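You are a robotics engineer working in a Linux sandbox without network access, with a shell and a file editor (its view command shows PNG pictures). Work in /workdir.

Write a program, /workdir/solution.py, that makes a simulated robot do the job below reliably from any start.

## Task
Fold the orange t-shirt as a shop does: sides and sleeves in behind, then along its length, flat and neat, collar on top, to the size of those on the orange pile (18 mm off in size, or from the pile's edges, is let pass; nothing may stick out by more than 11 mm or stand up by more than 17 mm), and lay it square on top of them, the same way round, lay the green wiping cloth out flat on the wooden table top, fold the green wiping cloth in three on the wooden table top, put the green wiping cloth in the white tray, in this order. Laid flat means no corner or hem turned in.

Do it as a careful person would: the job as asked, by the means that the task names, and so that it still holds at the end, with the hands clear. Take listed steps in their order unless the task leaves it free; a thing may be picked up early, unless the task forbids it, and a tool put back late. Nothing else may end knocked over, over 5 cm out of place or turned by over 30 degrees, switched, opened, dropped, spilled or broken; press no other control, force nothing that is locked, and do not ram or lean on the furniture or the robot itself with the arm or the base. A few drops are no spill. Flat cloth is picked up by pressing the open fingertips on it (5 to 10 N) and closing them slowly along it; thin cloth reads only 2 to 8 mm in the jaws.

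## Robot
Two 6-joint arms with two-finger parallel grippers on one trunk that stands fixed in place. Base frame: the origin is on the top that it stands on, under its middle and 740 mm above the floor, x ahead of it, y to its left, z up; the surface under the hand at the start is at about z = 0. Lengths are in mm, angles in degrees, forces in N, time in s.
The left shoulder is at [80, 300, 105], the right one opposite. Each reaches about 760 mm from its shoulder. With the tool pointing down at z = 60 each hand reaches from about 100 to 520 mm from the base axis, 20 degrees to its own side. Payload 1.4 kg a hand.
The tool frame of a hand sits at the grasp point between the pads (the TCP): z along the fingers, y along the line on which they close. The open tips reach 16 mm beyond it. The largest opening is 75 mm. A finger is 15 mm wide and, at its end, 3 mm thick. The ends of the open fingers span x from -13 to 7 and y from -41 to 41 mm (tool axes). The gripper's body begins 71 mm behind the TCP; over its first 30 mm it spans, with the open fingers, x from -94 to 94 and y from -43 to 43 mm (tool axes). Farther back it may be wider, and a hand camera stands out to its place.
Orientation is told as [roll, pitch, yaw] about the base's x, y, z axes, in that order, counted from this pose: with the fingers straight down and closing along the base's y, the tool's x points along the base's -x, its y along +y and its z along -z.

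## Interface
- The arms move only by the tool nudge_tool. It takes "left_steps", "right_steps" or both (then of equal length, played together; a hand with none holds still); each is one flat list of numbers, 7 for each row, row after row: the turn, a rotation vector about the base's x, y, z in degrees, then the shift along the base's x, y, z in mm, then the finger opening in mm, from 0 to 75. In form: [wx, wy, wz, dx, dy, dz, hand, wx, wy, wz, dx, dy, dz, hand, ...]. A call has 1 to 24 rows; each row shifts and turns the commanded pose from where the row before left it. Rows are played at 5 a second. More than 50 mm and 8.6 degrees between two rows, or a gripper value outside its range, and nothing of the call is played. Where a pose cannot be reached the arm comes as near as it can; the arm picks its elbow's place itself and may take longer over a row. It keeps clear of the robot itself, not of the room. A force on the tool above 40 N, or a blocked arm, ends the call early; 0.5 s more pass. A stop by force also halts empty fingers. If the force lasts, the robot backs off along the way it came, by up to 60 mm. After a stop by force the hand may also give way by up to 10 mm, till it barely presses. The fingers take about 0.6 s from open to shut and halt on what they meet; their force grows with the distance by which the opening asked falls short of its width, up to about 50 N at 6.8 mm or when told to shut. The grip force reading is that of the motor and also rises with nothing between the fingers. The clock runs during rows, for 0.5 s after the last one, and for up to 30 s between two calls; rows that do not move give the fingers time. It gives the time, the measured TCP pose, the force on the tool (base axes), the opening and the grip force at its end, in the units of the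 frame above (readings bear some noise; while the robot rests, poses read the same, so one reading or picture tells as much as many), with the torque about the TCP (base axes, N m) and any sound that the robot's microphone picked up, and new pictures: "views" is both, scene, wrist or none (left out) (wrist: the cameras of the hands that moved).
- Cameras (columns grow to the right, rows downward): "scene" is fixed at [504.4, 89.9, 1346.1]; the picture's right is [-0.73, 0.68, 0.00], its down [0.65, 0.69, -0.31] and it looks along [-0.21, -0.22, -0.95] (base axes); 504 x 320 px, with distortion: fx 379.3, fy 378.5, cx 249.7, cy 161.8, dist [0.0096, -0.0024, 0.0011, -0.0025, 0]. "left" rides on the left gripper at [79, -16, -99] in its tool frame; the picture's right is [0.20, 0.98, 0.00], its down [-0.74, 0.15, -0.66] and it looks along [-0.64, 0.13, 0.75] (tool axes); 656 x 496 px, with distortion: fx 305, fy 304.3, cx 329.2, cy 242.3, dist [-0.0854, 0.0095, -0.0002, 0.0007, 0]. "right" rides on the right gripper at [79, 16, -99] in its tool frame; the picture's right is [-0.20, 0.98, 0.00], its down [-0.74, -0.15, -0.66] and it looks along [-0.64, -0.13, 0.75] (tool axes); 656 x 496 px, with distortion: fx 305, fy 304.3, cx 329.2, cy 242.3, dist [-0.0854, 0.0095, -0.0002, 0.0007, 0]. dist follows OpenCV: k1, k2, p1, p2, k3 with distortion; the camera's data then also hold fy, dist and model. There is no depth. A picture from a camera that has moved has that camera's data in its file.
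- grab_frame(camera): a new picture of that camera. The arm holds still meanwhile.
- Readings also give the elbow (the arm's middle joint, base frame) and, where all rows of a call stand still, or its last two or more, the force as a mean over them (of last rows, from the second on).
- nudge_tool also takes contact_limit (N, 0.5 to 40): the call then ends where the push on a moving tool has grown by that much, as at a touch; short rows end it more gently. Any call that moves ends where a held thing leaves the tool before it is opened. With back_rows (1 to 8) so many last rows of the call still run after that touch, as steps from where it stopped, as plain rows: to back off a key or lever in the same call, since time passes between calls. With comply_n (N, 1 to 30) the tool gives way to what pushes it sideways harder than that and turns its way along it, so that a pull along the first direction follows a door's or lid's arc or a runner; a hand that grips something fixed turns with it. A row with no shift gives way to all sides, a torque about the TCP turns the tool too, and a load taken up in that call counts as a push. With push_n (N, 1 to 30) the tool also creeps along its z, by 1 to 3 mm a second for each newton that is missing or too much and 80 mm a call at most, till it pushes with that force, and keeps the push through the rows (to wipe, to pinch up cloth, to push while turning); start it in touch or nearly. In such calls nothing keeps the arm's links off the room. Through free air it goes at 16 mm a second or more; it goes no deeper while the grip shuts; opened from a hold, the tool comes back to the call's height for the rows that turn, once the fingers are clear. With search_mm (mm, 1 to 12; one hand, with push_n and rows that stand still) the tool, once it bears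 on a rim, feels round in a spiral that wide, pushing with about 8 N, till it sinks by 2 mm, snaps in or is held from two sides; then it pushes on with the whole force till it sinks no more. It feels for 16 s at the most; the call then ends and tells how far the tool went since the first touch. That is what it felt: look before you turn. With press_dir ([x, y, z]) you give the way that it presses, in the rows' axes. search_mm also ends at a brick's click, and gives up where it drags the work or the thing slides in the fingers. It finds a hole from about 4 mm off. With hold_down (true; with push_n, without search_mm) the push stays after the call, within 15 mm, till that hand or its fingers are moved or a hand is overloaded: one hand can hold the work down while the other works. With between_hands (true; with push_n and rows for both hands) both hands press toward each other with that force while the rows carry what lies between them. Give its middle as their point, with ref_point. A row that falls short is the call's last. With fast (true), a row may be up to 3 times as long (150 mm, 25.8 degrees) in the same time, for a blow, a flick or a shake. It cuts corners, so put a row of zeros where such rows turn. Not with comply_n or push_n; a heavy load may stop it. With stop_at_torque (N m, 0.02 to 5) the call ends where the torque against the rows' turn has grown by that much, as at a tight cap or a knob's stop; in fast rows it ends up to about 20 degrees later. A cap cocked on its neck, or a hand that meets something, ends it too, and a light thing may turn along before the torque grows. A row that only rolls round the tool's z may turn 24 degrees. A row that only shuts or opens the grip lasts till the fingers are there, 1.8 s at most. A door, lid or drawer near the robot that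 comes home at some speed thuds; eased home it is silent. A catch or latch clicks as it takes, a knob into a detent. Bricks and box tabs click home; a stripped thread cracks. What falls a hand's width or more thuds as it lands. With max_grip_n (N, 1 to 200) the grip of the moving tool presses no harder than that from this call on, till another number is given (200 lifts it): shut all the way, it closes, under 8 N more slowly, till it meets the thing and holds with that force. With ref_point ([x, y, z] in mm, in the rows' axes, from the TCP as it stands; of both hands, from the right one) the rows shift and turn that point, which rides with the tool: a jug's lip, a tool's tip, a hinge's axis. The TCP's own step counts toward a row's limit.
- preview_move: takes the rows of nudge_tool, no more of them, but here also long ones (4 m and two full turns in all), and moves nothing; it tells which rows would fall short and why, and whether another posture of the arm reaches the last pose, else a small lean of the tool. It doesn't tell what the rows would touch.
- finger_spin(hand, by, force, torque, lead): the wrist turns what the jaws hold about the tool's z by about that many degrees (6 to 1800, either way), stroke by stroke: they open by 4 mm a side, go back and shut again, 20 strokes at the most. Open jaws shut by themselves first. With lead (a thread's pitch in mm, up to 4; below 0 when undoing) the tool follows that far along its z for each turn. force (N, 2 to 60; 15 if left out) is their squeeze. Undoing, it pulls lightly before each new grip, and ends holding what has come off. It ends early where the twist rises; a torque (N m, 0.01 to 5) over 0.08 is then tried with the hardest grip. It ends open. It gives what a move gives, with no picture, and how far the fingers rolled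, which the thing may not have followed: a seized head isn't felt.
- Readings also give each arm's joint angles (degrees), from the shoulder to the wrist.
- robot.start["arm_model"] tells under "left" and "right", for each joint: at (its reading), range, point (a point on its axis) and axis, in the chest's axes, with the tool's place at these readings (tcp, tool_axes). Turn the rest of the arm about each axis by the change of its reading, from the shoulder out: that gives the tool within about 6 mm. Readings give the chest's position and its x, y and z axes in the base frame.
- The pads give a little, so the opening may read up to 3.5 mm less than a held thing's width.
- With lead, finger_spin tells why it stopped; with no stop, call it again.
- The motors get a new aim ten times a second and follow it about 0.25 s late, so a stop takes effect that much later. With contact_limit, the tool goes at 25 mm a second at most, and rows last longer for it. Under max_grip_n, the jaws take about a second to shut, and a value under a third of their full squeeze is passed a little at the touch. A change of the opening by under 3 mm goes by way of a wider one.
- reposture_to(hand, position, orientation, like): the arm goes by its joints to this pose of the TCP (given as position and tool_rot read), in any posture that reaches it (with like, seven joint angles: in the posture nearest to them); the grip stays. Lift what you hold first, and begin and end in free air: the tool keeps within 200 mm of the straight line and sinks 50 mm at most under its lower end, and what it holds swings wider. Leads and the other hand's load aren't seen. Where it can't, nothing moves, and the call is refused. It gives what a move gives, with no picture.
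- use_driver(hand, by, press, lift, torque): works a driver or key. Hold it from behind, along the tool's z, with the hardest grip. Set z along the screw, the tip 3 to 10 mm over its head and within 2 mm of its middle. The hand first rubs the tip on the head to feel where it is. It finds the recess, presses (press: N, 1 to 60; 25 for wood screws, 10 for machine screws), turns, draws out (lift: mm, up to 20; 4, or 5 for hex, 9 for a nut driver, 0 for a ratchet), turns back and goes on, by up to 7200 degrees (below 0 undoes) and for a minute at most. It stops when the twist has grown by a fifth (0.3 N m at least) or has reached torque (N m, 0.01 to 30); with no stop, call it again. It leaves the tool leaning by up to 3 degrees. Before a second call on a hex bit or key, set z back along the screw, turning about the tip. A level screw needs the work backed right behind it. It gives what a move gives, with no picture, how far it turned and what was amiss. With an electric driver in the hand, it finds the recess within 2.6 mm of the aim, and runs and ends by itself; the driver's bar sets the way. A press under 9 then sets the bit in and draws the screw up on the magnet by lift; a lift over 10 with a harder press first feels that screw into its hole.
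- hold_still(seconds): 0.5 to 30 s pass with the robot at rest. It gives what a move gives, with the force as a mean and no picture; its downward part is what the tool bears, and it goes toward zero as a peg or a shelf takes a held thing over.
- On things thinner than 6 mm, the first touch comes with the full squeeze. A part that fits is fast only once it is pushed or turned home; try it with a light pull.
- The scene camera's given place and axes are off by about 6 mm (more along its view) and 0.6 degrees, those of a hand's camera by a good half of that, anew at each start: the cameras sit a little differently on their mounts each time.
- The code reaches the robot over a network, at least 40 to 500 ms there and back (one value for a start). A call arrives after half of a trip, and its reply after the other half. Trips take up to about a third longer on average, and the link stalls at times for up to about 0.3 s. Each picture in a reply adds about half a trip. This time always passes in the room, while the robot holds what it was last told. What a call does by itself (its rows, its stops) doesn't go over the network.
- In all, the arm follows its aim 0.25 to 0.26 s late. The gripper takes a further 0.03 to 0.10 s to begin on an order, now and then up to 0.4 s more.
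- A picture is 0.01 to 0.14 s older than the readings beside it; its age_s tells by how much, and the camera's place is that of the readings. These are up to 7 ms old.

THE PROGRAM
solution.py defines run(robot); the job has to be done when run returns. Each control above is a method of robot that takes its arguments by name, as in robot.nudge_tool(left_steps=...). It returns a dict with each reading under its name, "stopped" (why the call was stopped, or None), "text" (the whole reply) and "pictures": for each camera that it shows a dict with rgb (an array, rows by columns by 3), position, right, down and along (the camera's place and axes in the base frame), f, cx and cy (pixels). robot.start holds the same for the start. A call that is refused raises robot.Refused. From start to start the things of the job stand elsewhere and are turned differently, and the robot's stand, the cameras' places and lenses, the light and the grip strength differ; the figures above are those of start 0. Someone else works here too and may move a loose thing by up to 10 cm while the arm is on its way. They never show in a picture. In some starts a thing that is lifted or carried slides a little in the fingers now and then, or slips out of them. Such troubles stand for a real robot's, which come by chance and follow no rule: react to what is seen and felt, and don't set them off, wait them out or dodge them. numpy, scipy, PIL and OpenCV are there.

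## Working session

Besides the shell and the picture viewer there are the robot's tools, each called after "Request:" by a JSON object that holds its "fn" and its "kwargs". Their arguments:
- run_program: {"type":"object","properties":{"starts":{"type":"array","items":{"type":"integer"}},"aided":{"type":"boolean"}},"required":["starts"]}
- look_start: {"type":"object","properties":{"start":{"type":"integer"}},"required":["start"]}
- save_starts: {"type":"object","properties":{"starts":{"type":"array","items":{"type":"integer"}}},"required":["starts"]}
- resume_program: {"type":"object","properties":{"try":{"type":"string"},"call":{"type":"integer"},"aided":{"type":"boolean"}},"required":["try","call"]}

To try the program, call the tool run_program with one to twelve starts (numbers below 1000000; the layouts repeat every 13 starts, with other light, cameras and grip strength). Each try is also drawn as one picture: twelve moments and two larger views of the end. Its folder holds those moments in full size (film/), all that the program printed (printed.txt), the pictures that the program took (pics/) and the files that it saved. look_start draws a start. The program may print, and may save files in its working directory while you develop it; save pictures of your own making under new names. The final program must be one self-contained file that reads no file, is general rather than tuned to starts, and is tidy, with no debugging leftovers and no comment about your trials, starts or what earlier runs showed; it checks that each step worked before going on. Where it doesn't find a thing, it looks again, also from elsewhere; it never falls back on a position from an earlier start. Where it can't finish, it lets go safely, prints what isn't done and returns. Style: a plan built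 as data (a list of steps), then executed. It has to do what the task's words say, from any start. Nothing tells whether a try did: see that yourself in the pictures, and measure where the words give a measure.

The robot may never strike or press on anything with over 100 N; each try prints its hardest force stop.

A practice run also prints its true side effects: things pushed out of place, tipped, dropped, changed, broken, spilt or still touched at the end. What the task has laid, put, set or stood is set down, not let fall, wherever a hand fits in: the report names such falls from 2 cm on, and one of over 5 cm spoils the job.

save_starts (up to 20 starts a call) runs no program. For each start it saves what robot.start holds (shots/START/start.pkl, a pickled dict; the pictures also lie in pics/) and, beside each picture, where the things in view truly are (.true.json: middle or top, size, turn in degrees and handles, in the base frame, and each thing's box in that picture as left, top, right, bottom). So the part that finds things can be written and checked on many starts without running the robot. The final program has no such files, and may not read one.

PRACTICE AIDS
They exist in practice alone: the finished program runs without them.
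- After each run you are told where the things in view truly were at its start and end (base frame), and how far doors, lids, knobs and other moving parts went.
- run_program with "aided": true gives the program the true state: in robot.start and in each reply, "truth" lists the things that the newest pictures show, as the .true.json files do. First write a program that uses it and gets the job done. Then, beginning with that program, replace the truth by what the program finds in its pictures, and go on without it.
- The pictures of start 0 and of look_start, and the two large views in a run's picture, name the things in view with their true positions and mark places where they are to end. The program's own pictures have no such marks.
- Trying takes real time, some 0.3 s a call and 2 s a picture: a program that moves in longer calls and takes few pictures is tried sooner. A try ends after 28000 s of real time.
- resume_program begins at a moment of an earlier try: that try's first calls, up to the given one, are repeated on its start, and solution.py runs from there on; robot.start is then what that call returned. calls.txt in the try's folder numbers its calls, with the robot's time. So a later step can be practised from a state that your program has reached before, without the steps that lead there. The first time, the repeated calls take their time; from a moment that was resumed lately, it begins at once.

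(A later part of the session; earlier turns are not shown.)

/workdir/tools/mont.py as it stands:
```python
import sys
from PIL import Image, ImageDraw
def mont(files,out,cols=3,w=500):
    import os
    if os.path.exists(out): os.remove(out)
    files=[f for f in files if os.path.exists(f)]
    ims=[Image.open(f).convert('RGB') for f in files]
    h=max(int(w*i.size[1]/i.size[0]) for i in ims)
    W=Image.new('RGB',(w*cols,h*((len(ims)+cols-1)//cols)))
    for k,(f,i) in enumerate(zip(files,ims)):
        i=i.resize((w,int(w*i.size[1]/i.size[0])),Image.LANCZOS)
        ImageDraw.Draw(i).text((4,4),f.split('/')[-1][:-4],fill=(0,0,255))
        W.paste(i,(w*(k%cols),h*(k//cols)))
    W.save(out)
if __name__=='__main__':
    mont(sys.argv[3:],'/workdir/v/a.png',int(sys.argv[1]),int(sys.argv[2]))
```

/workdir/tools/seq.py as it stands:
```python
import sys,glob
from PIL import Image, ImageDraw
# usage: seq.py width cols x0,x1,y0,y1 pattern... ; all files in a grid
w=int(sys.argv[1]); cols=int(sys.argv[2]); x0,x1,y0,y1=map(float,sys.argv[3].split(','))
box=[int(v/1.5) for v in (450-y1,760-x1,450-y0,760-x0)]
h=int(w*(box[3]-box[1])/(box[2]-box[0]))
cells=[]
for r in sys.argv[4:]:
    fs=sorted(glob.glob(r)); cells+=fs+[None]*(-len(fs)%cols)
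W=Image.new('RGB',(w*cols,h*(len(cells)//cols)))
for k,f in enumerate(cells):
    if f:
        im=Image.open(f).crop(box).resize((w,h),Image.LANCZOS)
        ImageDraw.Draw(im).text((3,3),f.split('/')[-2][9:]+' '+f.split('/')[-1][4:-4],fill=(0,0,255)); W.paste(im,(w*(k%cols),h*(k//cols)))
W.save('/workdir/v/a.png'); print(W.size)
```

View /workdir/runs/018_start1/film.png

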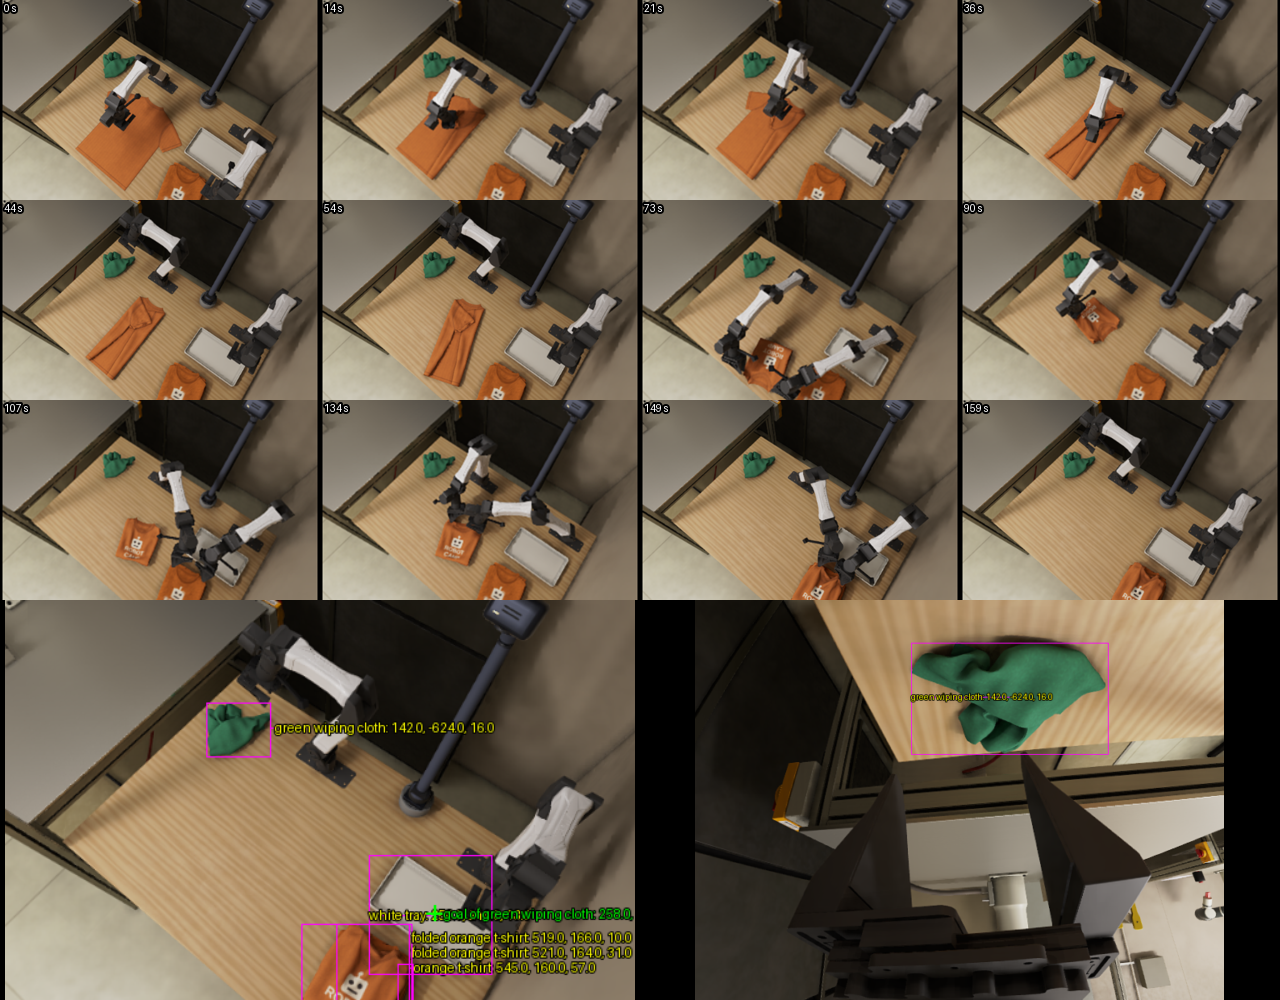

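```bash
cd /workdir; for n in 1 2 3 5 7 10; do ls runs/016_start$n | grep 'hang\|laid\|done\|freed' | tr '\n' ' '; grep 'TRUTH\|SETBACK\|MISS' runs/016_start$n/log.txt | tail -3 | cut -c1-120; done; python3 tools/mont.py 6 320 $(for n in 2 3 5 7 10; do ls runs/016_start$n/w_*hang* | tail -2;  ls runs/016_start$n/w_*laid* | tail -2; ls runs/016_start$n/top_*laid* | tail -1; ls runs/016_start$n/top_*_s.png | tail -1; done 2>/dev/null)
```

```text
top_104_hang.png top_110_laid.png w_105_hang.png w_106_hang.png w_111_laid.png w_112_laid.png w_115_done.png w_116_done.png TRUTH 82 104.6 {'centre': [466.0, -175.0, 13.0], 'top_z': 43.0, 'own_corners': [[394.0, -294.0, 6.0], [337.0, -124.0, 7.
TRUTH 86 114.2 {'centre': [465.0, -175.0, 13.0], 'top_z': 42.0, 'own_corners': [[394.0, -294.0, 6.0], [336.0, -124.0, 7.
TRUTH 118 150.2 {'centre': [497.0, 178.0, 52.0], 'top_z': 93.0, 'own_corners': [[392.0, 75.0, 21.0], [350.0, 223.0, 9.0]
TRUTH 98 128.0 {'centre': [477.0, -170.0, 13.0], 'top_z': 43.0, 'own_corners': [[374.0, -286.0, 6.0], [312.0, -128.0, 7.
SETBACK the cloth is not where it was seen
TRUTH 108 140.4 {'centre': [477.0, -170.0, 13.0], 'top_z': 43.0, 'own_corners': [[374.0, -286.0, 6.0], [312.0, -128.0, 7
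MISS ['left']
SETBACK the fingers shut on nothing
TRUTH 169 204.8 {'centre': [470.0, -193.0, 12.0], 'top_z': 37.0, 'own_corners': [[385.0, -310.0, 6.0], [351.0, -139.0, 6
top_147_hang.png top_153_laid.png w_148_hang.png w_149_hang.png w_154_laid.png w_155_laid.png w_158_done.png w_159_done.png SETBACK the fingers shut on nothing
TRUTH 129 192.4 {'centre': [390.0, -184.0, 12.0], 'top_z': 37.0, 'own_corners': [[279.0, -262.0, 6.0], [298.0, -80.0, 6.
TRUTH 161 231.1 {'centre': [538.0, 154.0, 51.0], 'top_z': 75.0, 'own_corners': [[457.0, 81.0, 44.0], [392.0, 220.0, 24.0
top_104_hang.png top_110_laid.png w_105_hang.png w_106_hang.png w_111_laid.png w_112_laid.png w_115_done.png w_116_done.png TRUTH 82 103.3 {'centre': [465.0, -165.0, 14.0], 'top_z': 45.0, 'own_corners': [[407.0, -301.0, 6.0], [321.0, -151.0, 8.
TRUTH 86 112.9 {'centre': [465.0, -165.0, 13.0], 'top_z': 40.0, 'own_corners': [[407.0, -301.0, 6.0], [321.0, -151.0, 8.
TRUTH 118 149.4 {'centre': [540.0, 218.0, 49.0], 'top_z': 98.0, 'own_corners': [[438.0, 171.0, 29.0], [391.0, 275.0, 5.0
MISS ['left']
SETBACK the fingers shut on nothing
TRUTH 168 250.4 {'centre': [394.0, -181.0, 13.0], 'top_z': 39.0, 'own_corners': [[285.0, -268.0, 8.0], [302.0, -89.0, 6.
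```

View /workdir/v/a.png

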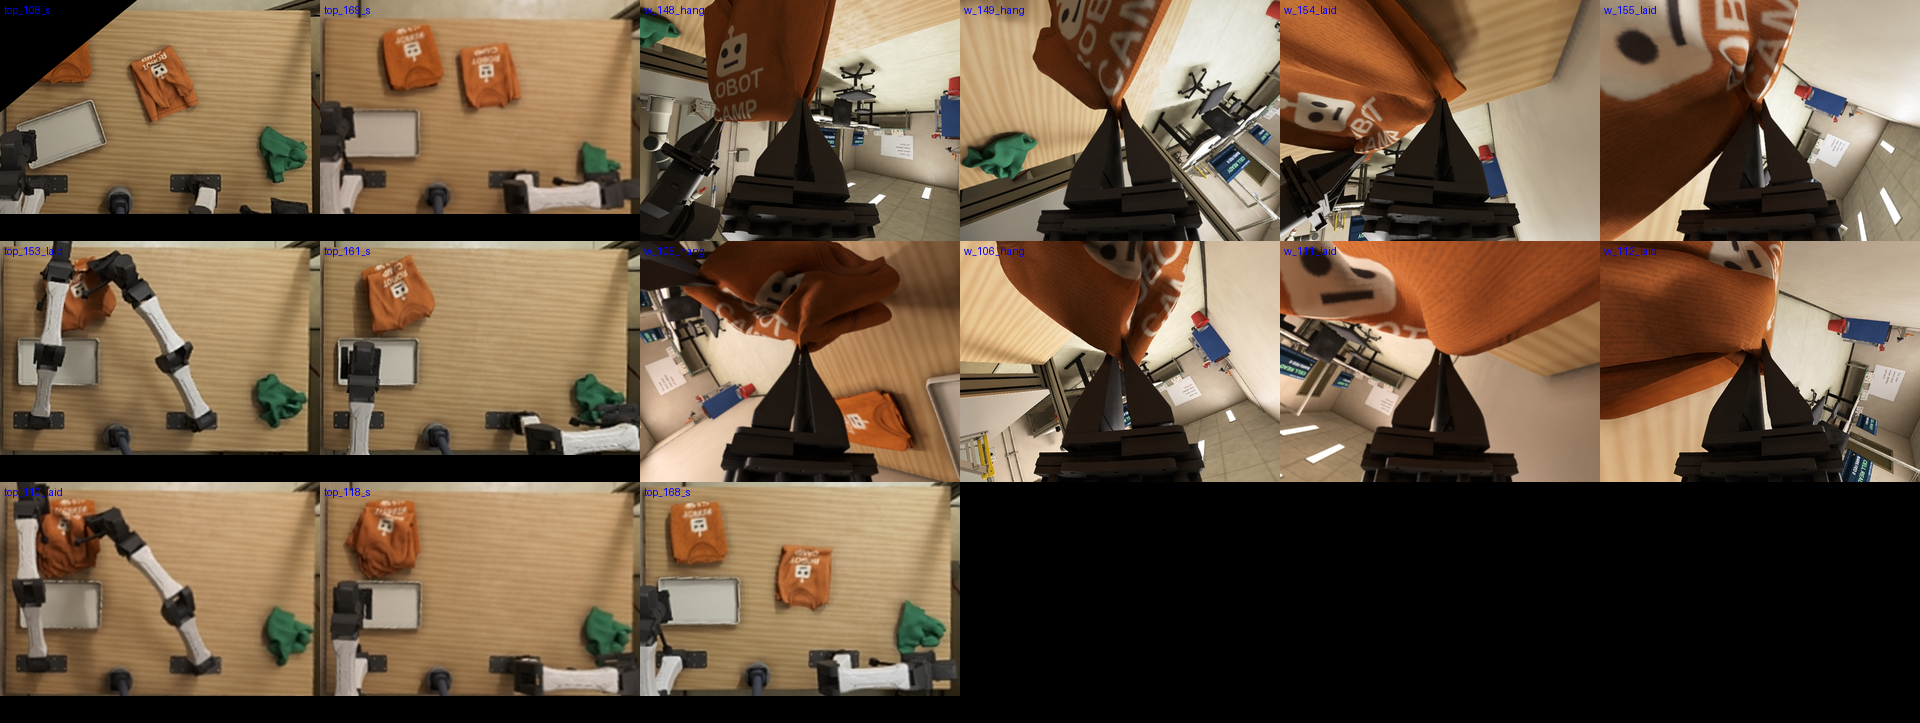

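```bash
cd /workdir; cat > tools/crops.py <<'E'
import sys,glob
from PIL import Image, ImageDraw
# usage: crops.py cols width x0,y0,x1,y1 files...
C=int(sys.argv[1]); w=int(sys.argv[2]); box=tuple(map(int,sys.argv[3].split(','))); h=int(w*(box[3]-box[1])/(box[2]-box[0])); fs=sys.argv[4:]
W=Image.new('RGB',(w*C,h*((len(fs)+C-1)//C)),(255,255,255))
for i,f in enumerate(fs):
    im=Image.open(f).crop(box).resize((w,h),Image.LANCZOS); ImageDraw.Draw(im).text((3,3),f.split('start')[1][:-4],fill=(0,0,255)); W.paste(im,((i%C)*w,(i//C)*h))
W.save('/workdir/v/a.png'); print(W.size)
E
python3 tools/crops.py 6 320 130,40,530,340 $(for n in 1 2 3 5 7 10; do d=runs/018_start$n; a=($(ls $d/w_*land.png)); b=($(ls $d/w_*landed.png)); s=($(ls $d/w_*shut.png)); echo ${s[2]} ${a[0]} ${b[0]} ${s[3]} ${a[1]} ${b[1]}; done)
```

```text
(1920, 1440)
```

View /workdir/v/a.png

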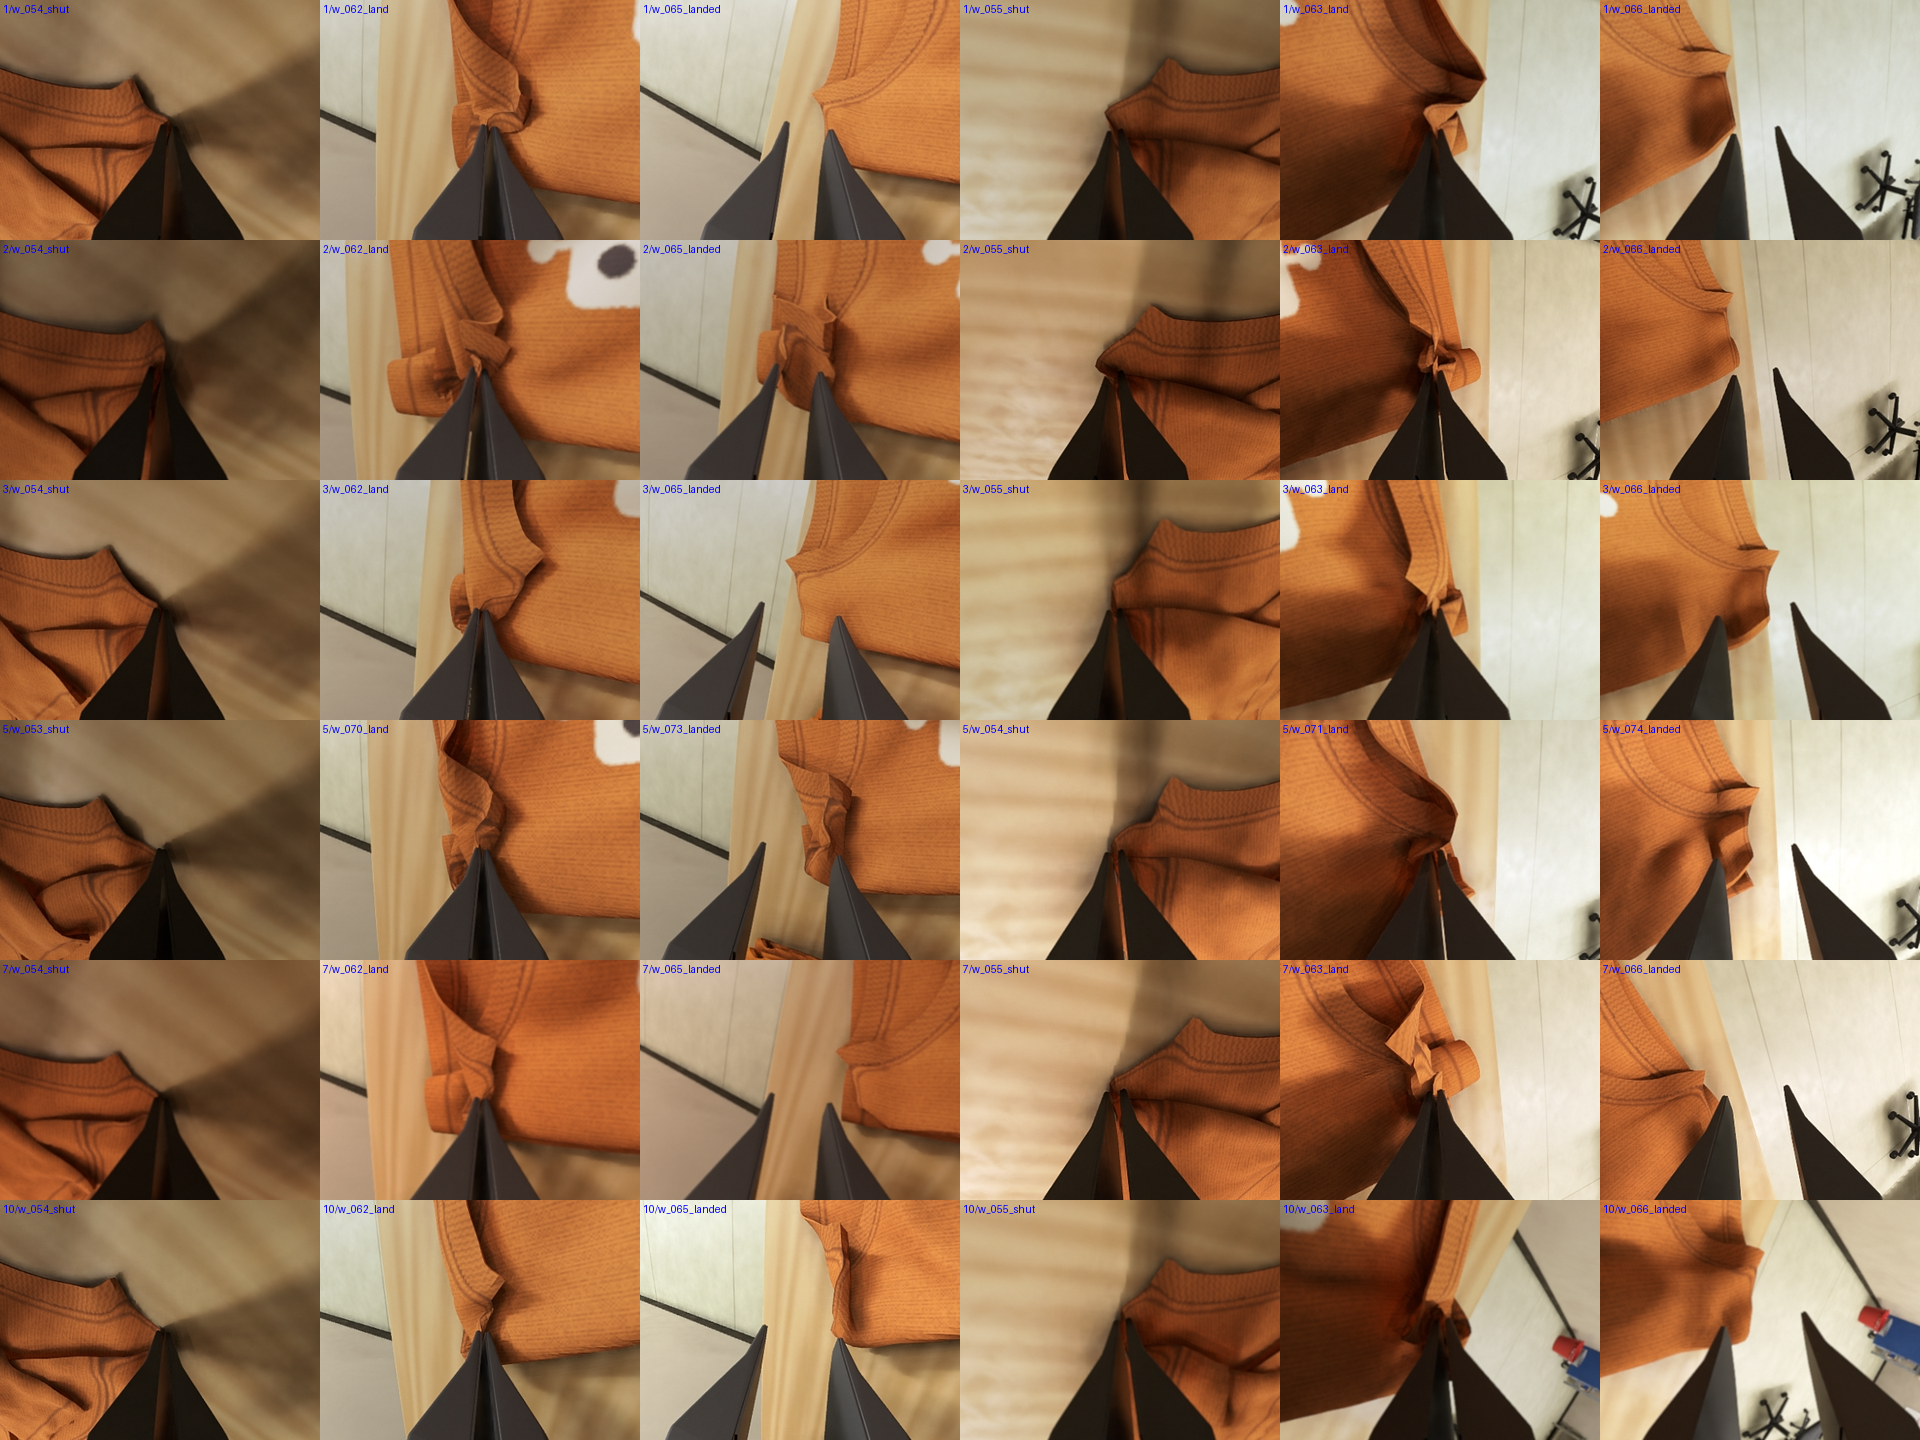

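```bash
cd /workdir; python3 - <<'E'
from PIL import Image, ImageDraw
import glob
fs=[]
for n in (1,3,10):
    d=f'runs/018_start{n}'; fs+=[glob.glob(d+'/w_079*')[0],glob.glob(d+'/w_093*')[0],glob.glob(d+'/w_094*')[0]]
W=Image.new('RGB',(3*656,3*400))
for i,f in enumerate(fs):
    im=Image.open(f).crop((0,0,656,400)).rotate(180); ImageDraw.Draw(im).text((3,3),f[9:],fill=(0,0,255)); W.paste(im,((i%3)*656,(i//3)*400))
W.save('v/a.png')
E
```

```text
(no output)
```

View /workdir/v/a.png

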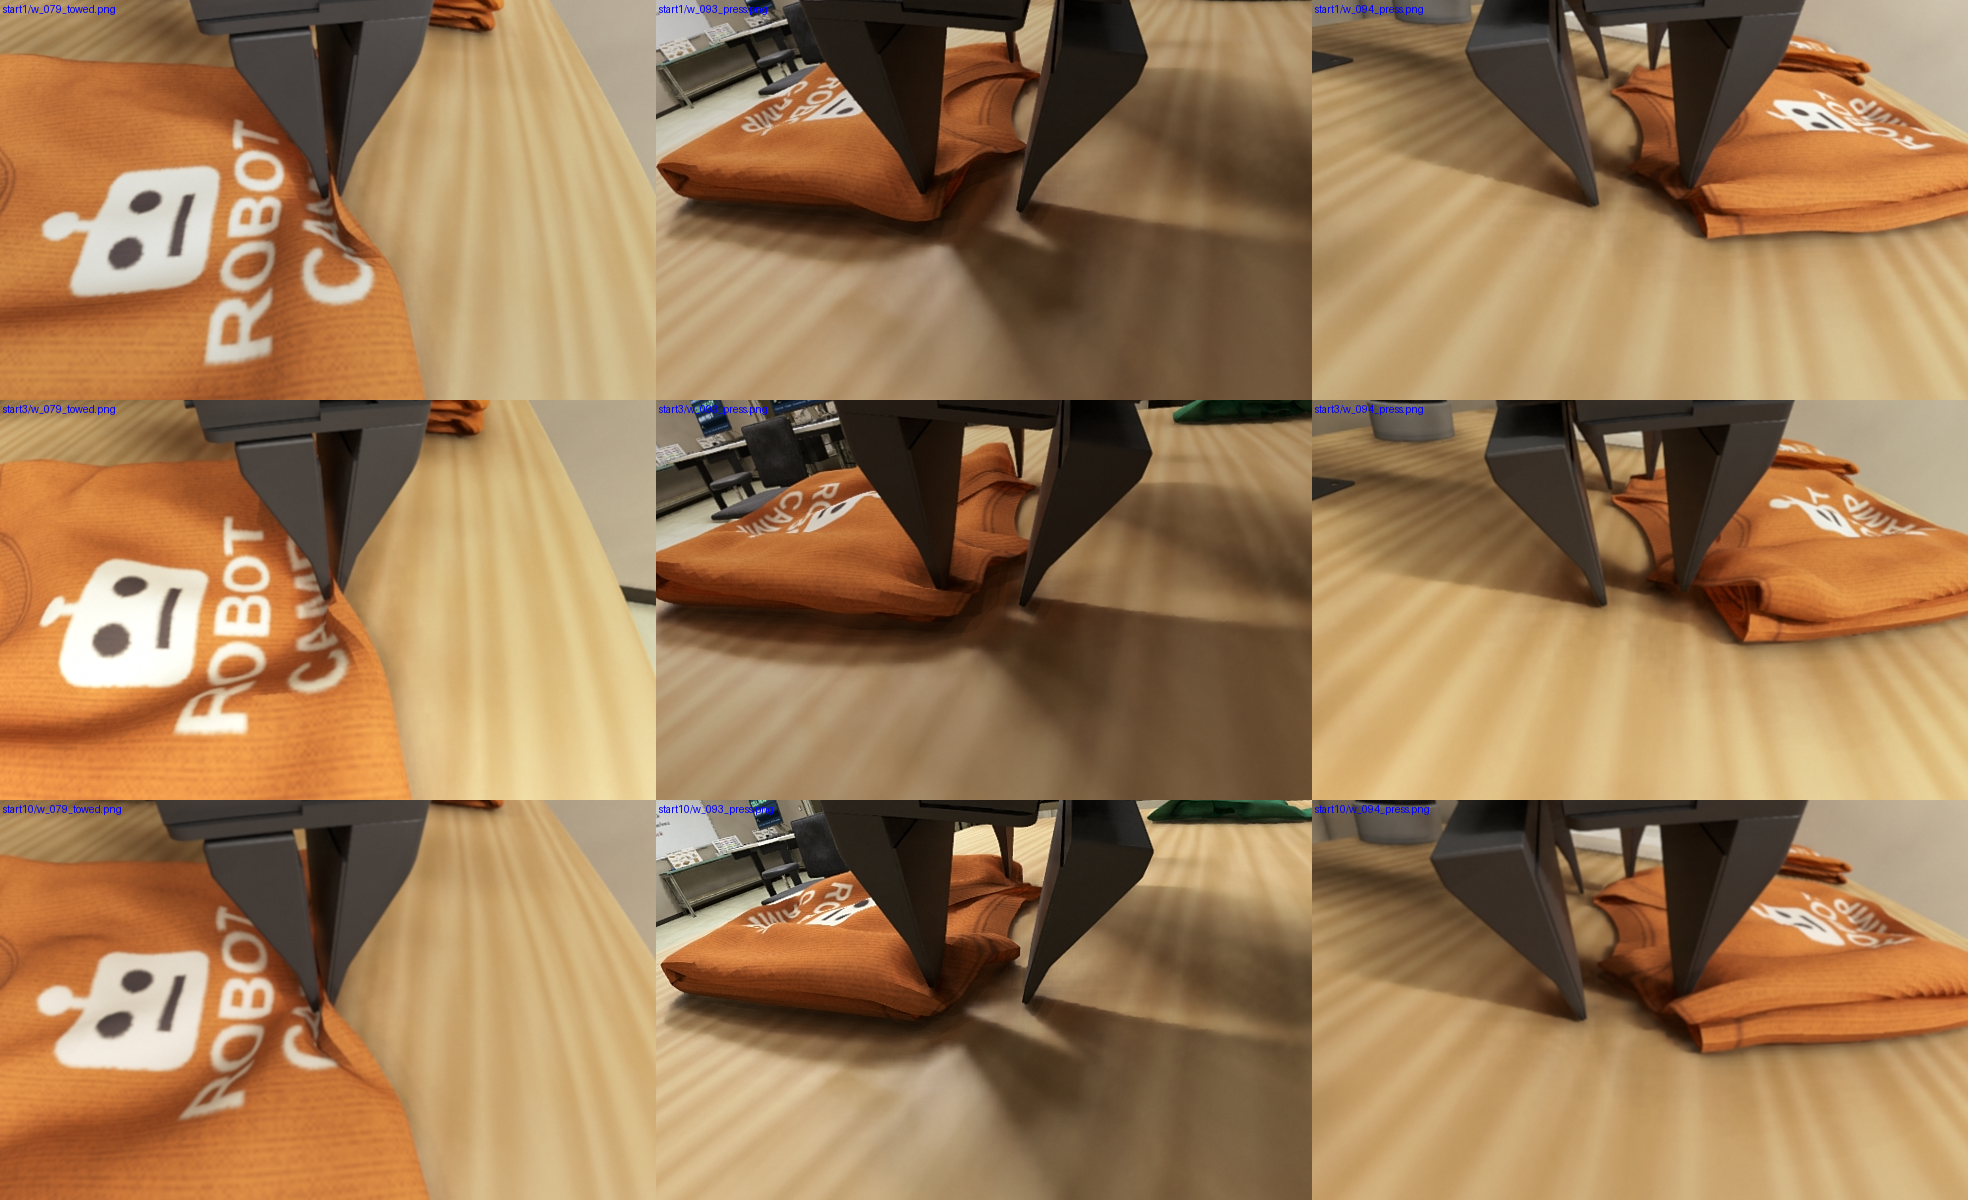

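```bash
cd /workdir; for n in 0 4 6; do echo == $n; grep 'STEP\|SETBACK\|MISS\|^LAY\|CORNERS\|^FIX\|^pair\|^tail\|^NO\|^flat' runs/018_start$n/log.txt | cut -c1-130 ; done
```

```text
== 0
LAY open_up
MISS ['right']
tail [ 230. -148.] 345
tail [ 290. -168.] 318
tail [ 252. -102.] 387
MISS ['left']
pair [231.2 -50.6] [ 423.1 -102. ] 2.31 False
pair [231.2 -50.6] [ 298.  -429.7] 1.52 True
LAY open_up
MISS ['right']
tail [260. -96.] 391
MISS ['left']
MISS ['left']
pair [230. -52.] [ 330.  -418.2] 1.67 True
LAY open_up
tail [252. -92.] 398
MISS ['left']
pair [231.1 -51.3] [ 330.  -421.8] 1.7 True
LAY open_up
tail [ 328. -150.] 335
tail [ 346. -168.] 319
tail [ 298. -136.] 352
SETBACK the green cloth shows no corner next to the one in the hand
pair [ 461.8 -320. ] [ 306.  -453.6] 2.15 False
pair [ 377.1 -106. ] [ 461.8 -320. ] 1.95 True
LAY pair
MISS ['left']
SETBACK stopped in row 4 (left hand): the held thing left the tool; the commanded pose is now the measured one
== 4
LAY open_up
tail [ 342. -206.] 250
tail [396. -84.] 378
MISS ['left']
SETBACK the green cloth shows no corner next to the one in the hand
LAY open_up
MISS ['right']
MISS ['right']
MISS ['right']
SETBACK the fingers shut on nothing
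LAY open_up
tail [ 246. -134.] 333
tail [ 318. -128.] 329
tail [ 408. -108.] 360
pair [230.2 -57.5] [ 439.1 -122. ] 2.68 True
MISS ['right']
MISS ['right']
MISS ['right']
SETBACK the fingers shut on nothing
LAY open_up
MISS ['right']
SETBACK stopped in row 8 (right hand): the held thing left the tool; the commanded pose is now the measured one
LAY open_up
tail [278. -54.] 408
SETBACK the green cloth shows no corner next to the one in the hand
LAY open_up
tail [240. -94.] 375
tail [ 300. -114.] 345
MISS ['right']
MISS ['right']
MISS ['right']
SETBACK the fingers shut on nothing
LAY open_up
MISS ['right']
MISS ['right']
MISS ['right']
SETBACK the fingers shut on nothing
== 6
LAY open_up
tail [ 374. -142.] 334
tail [362. -54.] 419
pair [224.2 -56.1] [ 448.4 -126. ] 2.69 True
MISS ['right']
MISS ['right']
SETBACK stopped in row 14 (left hand): the held thing left the tool; the commanded pose is now the measured one
LAY open_up
tail [ 304. -256.] 216
tail [ 254. -228.] 257
tail [ 324. -106.] 366
pair [224.9 -61.3] [ 342.  -417.8] 1.73 True
LAY open_up
tail [ 318. -108.] 361
tail [ 260. -108.] 373
MISS ['left']
pair [224.4 -61.7] [ 310.  -431.3] 1.5 True
LAY open_up
MISS ['right']
tail [ 342. -112.] 361
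tail [366. -76.] 394
pair [226.4 -60.7] [ 381.8 -156. ] 1.48 True
SETBACK right hand out of reach, approached as far as the arm can: row 7 (row 7: the arm would meet the other arm; short by 26.0 m
```

```bash
cd /workdir; python3 tools/seq.py 190 10 20,740,-750,130 'runs/018_start0/top_*' 'runs/018_start4/top_*' 'runs/018_start6/top_*'
```

```text
(1900, 1085)
```

View /workdir/v/a.png

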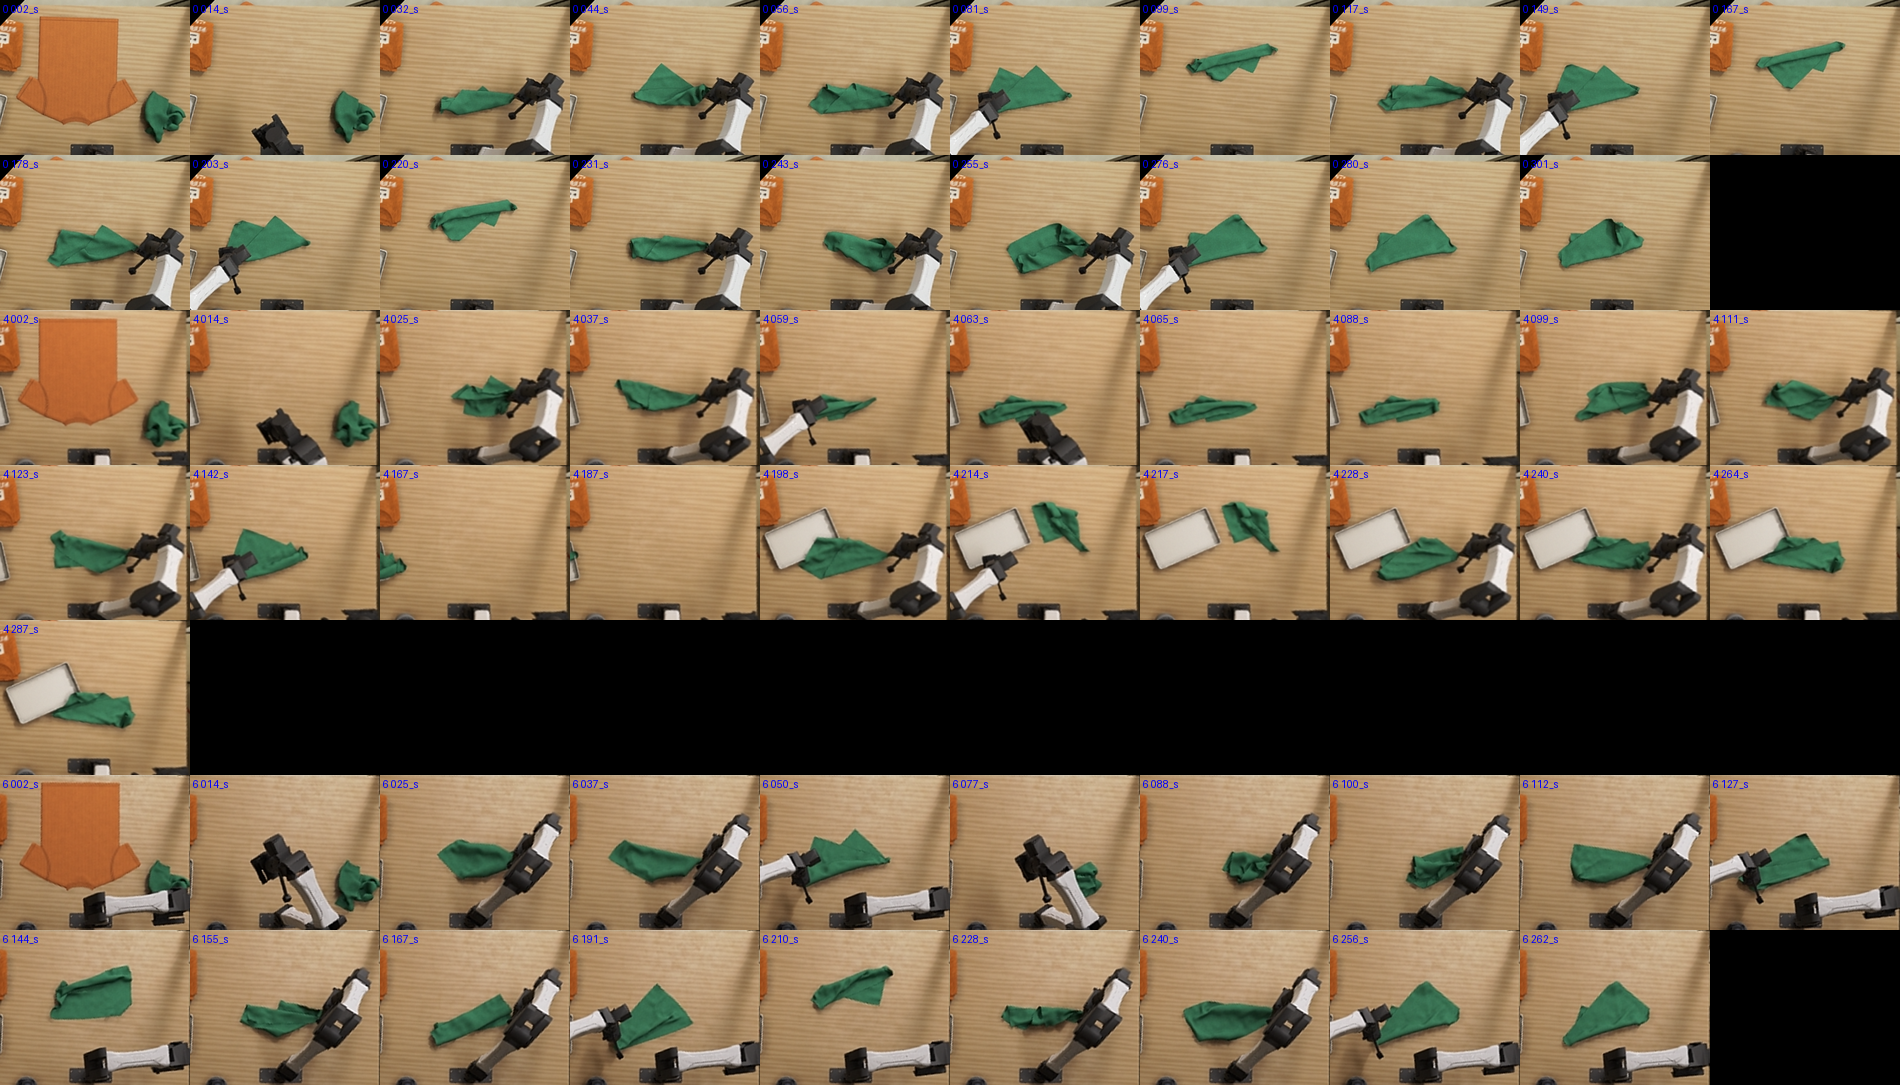

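```bash
cd /workdir; for n in 8 9 11; do echo == $n; grep 'STEP\|SETBACK\|MISS\|^LAY\|CORNERS\|^FIX\|^pair\|^tail\|^NO\|^flat\|VARIANT' runs/018_start$n/log.txt | sed "s/'force.*'thickness': 4.0, //; s/, 'spin.*//" | cut -c1-130 ; done; python3 tools/seq.py 190 10 20,740,-750,130 'runs/018_start8/top_*' 'runs/018_start9/top_*' 'runs/018_start11/top_*'
```

```text
== 8
VARIANT {'inset': 18, 'bite': 24, 'outside': 24, 'drop': 20, 'back': 0, 'tilt': 0, 'opening': 50, 'slide': 0
LAY open_up
MISS ['right']
MISS ['right']
tail [ 248. -122.] 371
MISS ['right']
MISS ['right']
tail [ 362. -176.] 315
tail [ 364. -136.] 354
pair [231.3 -50. ] [ 292.2 -413.8] 2.04 True
VARIANT {'inset': 12, 'bite': 16, 'outside': 16, 'drop': 8, 'back': 20, 'tilt': -25, 'opening': 50, 'slide': 25
LAY open_up
tail [ 278. -110.] 377
tail [ 308. -102.] 386
pair [233.1 -52. ] [ 351.8 -405.1] 1.12 True
VARIANT {'inset': 12, 'bite': 16, 'outside': 16, 'drop': 20, 'back': 0, 'tilt': 25, 'opening': 24, 'slide': 0
LAY open_up
tail [ 234. -116.] 378
tail [ 370. -128.] 362
pair [231.5 -50.2] [ 294.  -421.1] 1.84 True
VARIANT {'inset': 15, 'bite': 20, 'outside': 20, 'drop': 8, 'back': 0, 'tilt': 0, 'opening': 50, 'slide': 0
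pair [ 364.2 -120.2] [ 430.  -479.1] 1.99 True
LAY pair
== 9
VARIANT {'inset': 15, 'bite': 20, 'outside': 20, 'drop': 18, 'back': 20, 'tilt': -25, 'opening': 24, 'slide': 0
LAY open_up
tail [260. -84.] 410
pair [225.  -49.8] [ 425.8 -138. ] 2.14 True
flat? [ 439.7 -219.2] 19 379 247 0.988 [ 4.5  9.3  9.1 17.2]
CORNERS {(-1, -1): [-3, -3], (-1, 1): [3, -3], (1, -1): [0, 13], (1, 1): [23, -4]} top 16.0 open 0.98
FIX rub_out -1
flat? [ 438.8 -218.7] 19 377 246 0.978 [ 4.8 10.5 11.1 14.1]
CORNERS {(-1, -1): [-3, -4], (-1, 1): [3, -4], (1, -1): [7, 11], (1, 1): [23, -4]} top 16.0 open 0.97
FIX draw_near -1
flat? [ 393.2 -259.2] 15 383 247 1.005 [ 4.8  8.4 11.6  8.9]
CORNERS {(-1, -1): [-2, -3], (-1, 1): [2, -3], (1, -1): [-1, 10], (1, 1): [0, -5]} top 10.0 open 0.99
VARIANT {'inset': 15, 'bite': 20, 'outside': 20, 'drop': 8, 'back': 20, 'tilt': -25, 'opening': 50, 'slide': 25
LAY from -1 {'left': 136, 'right': -135}
MISS ['right']
MISS ['right']
MISS ['right']
SETBACK the fingers shut on nothing
flat? [ 392.1 -247.5] 10 376 248 0.99 [10.1 12.  10.4 11.2]
CORNERS {(-1, -1): [-4, -2], (-1, 1): [4, -2], (1, -1): [5, 8], (1, 1): [16, -5]} top 13.0 open 0.98
FIX draw_out 1
flat? [ 339.8 -297.4] 12 383 247 1.002 [ 5.1 13.7 11.8  8.1]
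CORNERS {(-1, -1): [-5, -2], (-1, 1): [5, -2], (1, -1): [2, 9], (1, 1): [4, -5]} top 10.0 open 0.99
VARIANT {'inset': 18, 'bite': 24, 'outside': 24, 'drop': 18, 'back': 20, 'tilt': -25, 'opening': 50, 'slide': 25
NO -1 the corners of the green cloth are out of reach
NO 1 the corners of the green cloth are out of reach
VARIANT {'inset': 18, 'bite': 24, 'outside': 24, 'drop': 8, 'back': 0, 'tilt': 0, 'opening': 50, 'slide': 0
pair [ 144.2 -214.2] [ 180.  -451.1] 3.36 False
pair [ 496.  -144.9] [ 537.8 -378. ] 2.46 False
pair [ 180.  -451.1] [ 537.8 -378. ] 1.89 False
pair [ 537.8 -378. ] [ 180.  -451.1] 1.86 False
LAY open_up
tail [296. -60.] 430
pair [226.7 -49.5] [ 435.1 -114. ] 1.61 True
flat? [ 441.3 -224.4] 19 380 245 0.985 [ 4.2 15.3 11.6 22.4]
CORNERS {(-1, -1): [-6, 5], (-1, 1): [6, 5], (1, -1): [9, 28], (1, 1): [37, -14]} top 21.0 open 0.98
FIX draw_near -1
flat? [ 394.9 -260.9] 15 383 247 1.001 [ 5.  16.6 13.7 11.8]
CORNERS {(-1, -1): [-6, 5], (-1, 1): [6, 5], (1, -1): [9, 28], (1, 1): [13, -18]} top 13.0 open 0.99
FIX rub_out -1
flat? [ 393.4 -260.5] 15 382 247 0.992 [ 5.1 17.3 16.1 10.6]
CORNERS {(-1, -1): [-7, 5], (-1, 1): [7, 5], (1, -1): [16, 26], (1, 1): [13, -17]} top 13.0 open 0.98
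VARIANT {'inset': 18, 'bite': 24, 'outside': 24, 'drop': 34, 'back': 0, 'tilt': -25, 'opening': 24, 'slide': 25
LAY from -1 {'left': 136, 'right': -135}
MISS ['right']
VARIANT {'inset': 12, 'bite': 16, 'outside': 16, 'drop': 8, 'back': 0, 'tilt': -25, 'opening': 24, 'slide': 25
pair [566.  -78.9] [ 636.2 -302. ] 3.76 False
pair [ 279.6 -166. ] [ 354.  -389.5] 2.09 True
LAY pair
VARIANT {'inset': 15, 'bite': 20, 'outside': 20, 'drop': 8, 'back': 20, 'tilt': -25, 'opening': 24, 'slide': 25
pair [ 635.8 -292. ] [ 565.8 -479.1] 2.12 False
LAY open_up
tail [ 306. -116.] 373
tail [ 462. -154.] 357
SETBACK the green cloth shows no corner next to the one in the hand
VARIANT {'inset': 18, 'bite': 24, 'outside': 24, 'drop': 18, 'back': 20, 'tilt': 0, 'opening': 50, 'slide': 25
LAY open_up
tail [ 316. -138.] 351
tail [ 408. -166.] 327
tail [ 276. -164.] 329
MISS ['left']
MISS ['left']
MISS ['left']
SETBACK the fingers shut on nothing
== 11
VARIANT {'inset': 12, 'bite': 16, 'outside': 16, 'drop': 8, 'back': 0, 'tilt': -25, 'opening': 24, 'slide': 0
LAY open_up
tail [302. -72.] 418
MISS ['left']
pair [226.1 -54.3] [ 391.1 -132. ] 2.13 False
SETBACK the green cloth shows no corner next to the one in the hand
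VARIANT {'inset': 15, 'bite': 20, 'outside': 20, 'drop': 8, 'back': 20, 'tilt': 0, 'opening': 24, 'slide': 0
pair [ 467.1 -310. ] [ 312.  -477.7] 3.36 False
pair [204.2 -66. ] [ 391.1 -132. ] 2.32 False
pair [ 391.1 -132. ] [ 467.1 -310. ] 1.97 True
LAY pair
SETBACK right hand out of reach, approached as far as the arm can: row 13 (row 13: joint 4 at its end (1 is at the shoulder); shor
VARIANT {'inset': 15, 'bite': 20, 'outside': 20, 'drop': 18, 'back': 20, 'tilt': 25, 'opening': 24, 'slide': 0
LAY open_up
tail [ 290. -118.] 372
tail [ 272. -150.] 348
tail [ 390. -154.] 347
pair [230.4 -55.9] [ 391.1 -394. ] 2.09 True
VARIANT {'inset': 12, 'bite': 16, 'outside': 16, 'drop': 8, 'back': 20, 'tilt': -25, 'opening': 50, 'slide': 0
pair [ 346.9 -138. ] [ 436.  -495.3] 1.6 True
LAY pair
MISS ['left']
MISS ['left']
VARIANT {'inset': 18, 'bite': 24, 'outside': 24, 'drop': 20, 'back': 0, 'tilt': 0, 'opening': 50, 'slide': 0
pair [ 426.  -136.9] [ 262.7 -208. ] 1.39 False
pair [ 426.  -136.9] [ 250. -246.] 1.37 True
LAY pair
VARIANT {'inset': 15, 'bite': 20, 'outside': 20, 'drop': 18, 'back': 20, 'tilt': 0, 'opening': 50, 'slide': 0
pair [583.8 -86.7] [ 618. -276.] 2.2 False
pair [ 290.9 -216. ] [ 376.  -397.3] 2.16 True
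LAY pair
VARIANT {'inset': 15, 'bite': 20, 'outside': 20, 'drop': 8, 'back': 20, 'tilt': 0, 'opening': 50, 'slide': 0
pair [292.  -90.9] [ 312.  -321.1] 2.98 True
LAY pair
VARIANT {'inset': 15, 'bite': 20, 'outside': 20, 'drop': 18, 'back': 20, 'tilt': -25, 'opening': 50, 'slide': 0
pair [557.8 -82.2] [ 601.3 -272. ] 3.14 False
pair [ 254.7 -158. ] [ 314.  -379.1] 1.75 True
LAY pair
flat? [ 459.8 -210. ] 17 326 250 0.86 [ 8.4  7.3  2.9 12.3]
CORNERS {(-1, -1): [1, 2], (-1, 1): [-1, 2], (1, -1): [96, -10], (1, 1): [106, 28]} top 17.0 open 0.85
FIX draw_near -1
flat? [ 363.1 -268.5] 17 326 250 0.86 [10.5  7.6  2.  12.6]
CORNERS {(-1, -1): [2, 3], (-1, 1): [-2, 3], (1, -1): [99, -13], (1, 1): [109, 30]} top 17.0 open 0.85
FIX rub_out -1
flat? [ 364.4 -266.9] 16 336 249 0.866 [ 8.6  7.   2.2 20.9]
CORNERS {(-1, -1): [2, 2], (-1, 1): [-2, 2], (1, -1): [86, -14], (1, 1): [107, 26]} top 16.0 open 0.85
STEP fold_third {'way': -1, 'parts': 3} call 265
STEP fold_third {'way': -1, 'parts': 2} call 280
STEP into_tray {} call 299
(1900, 1240)
```

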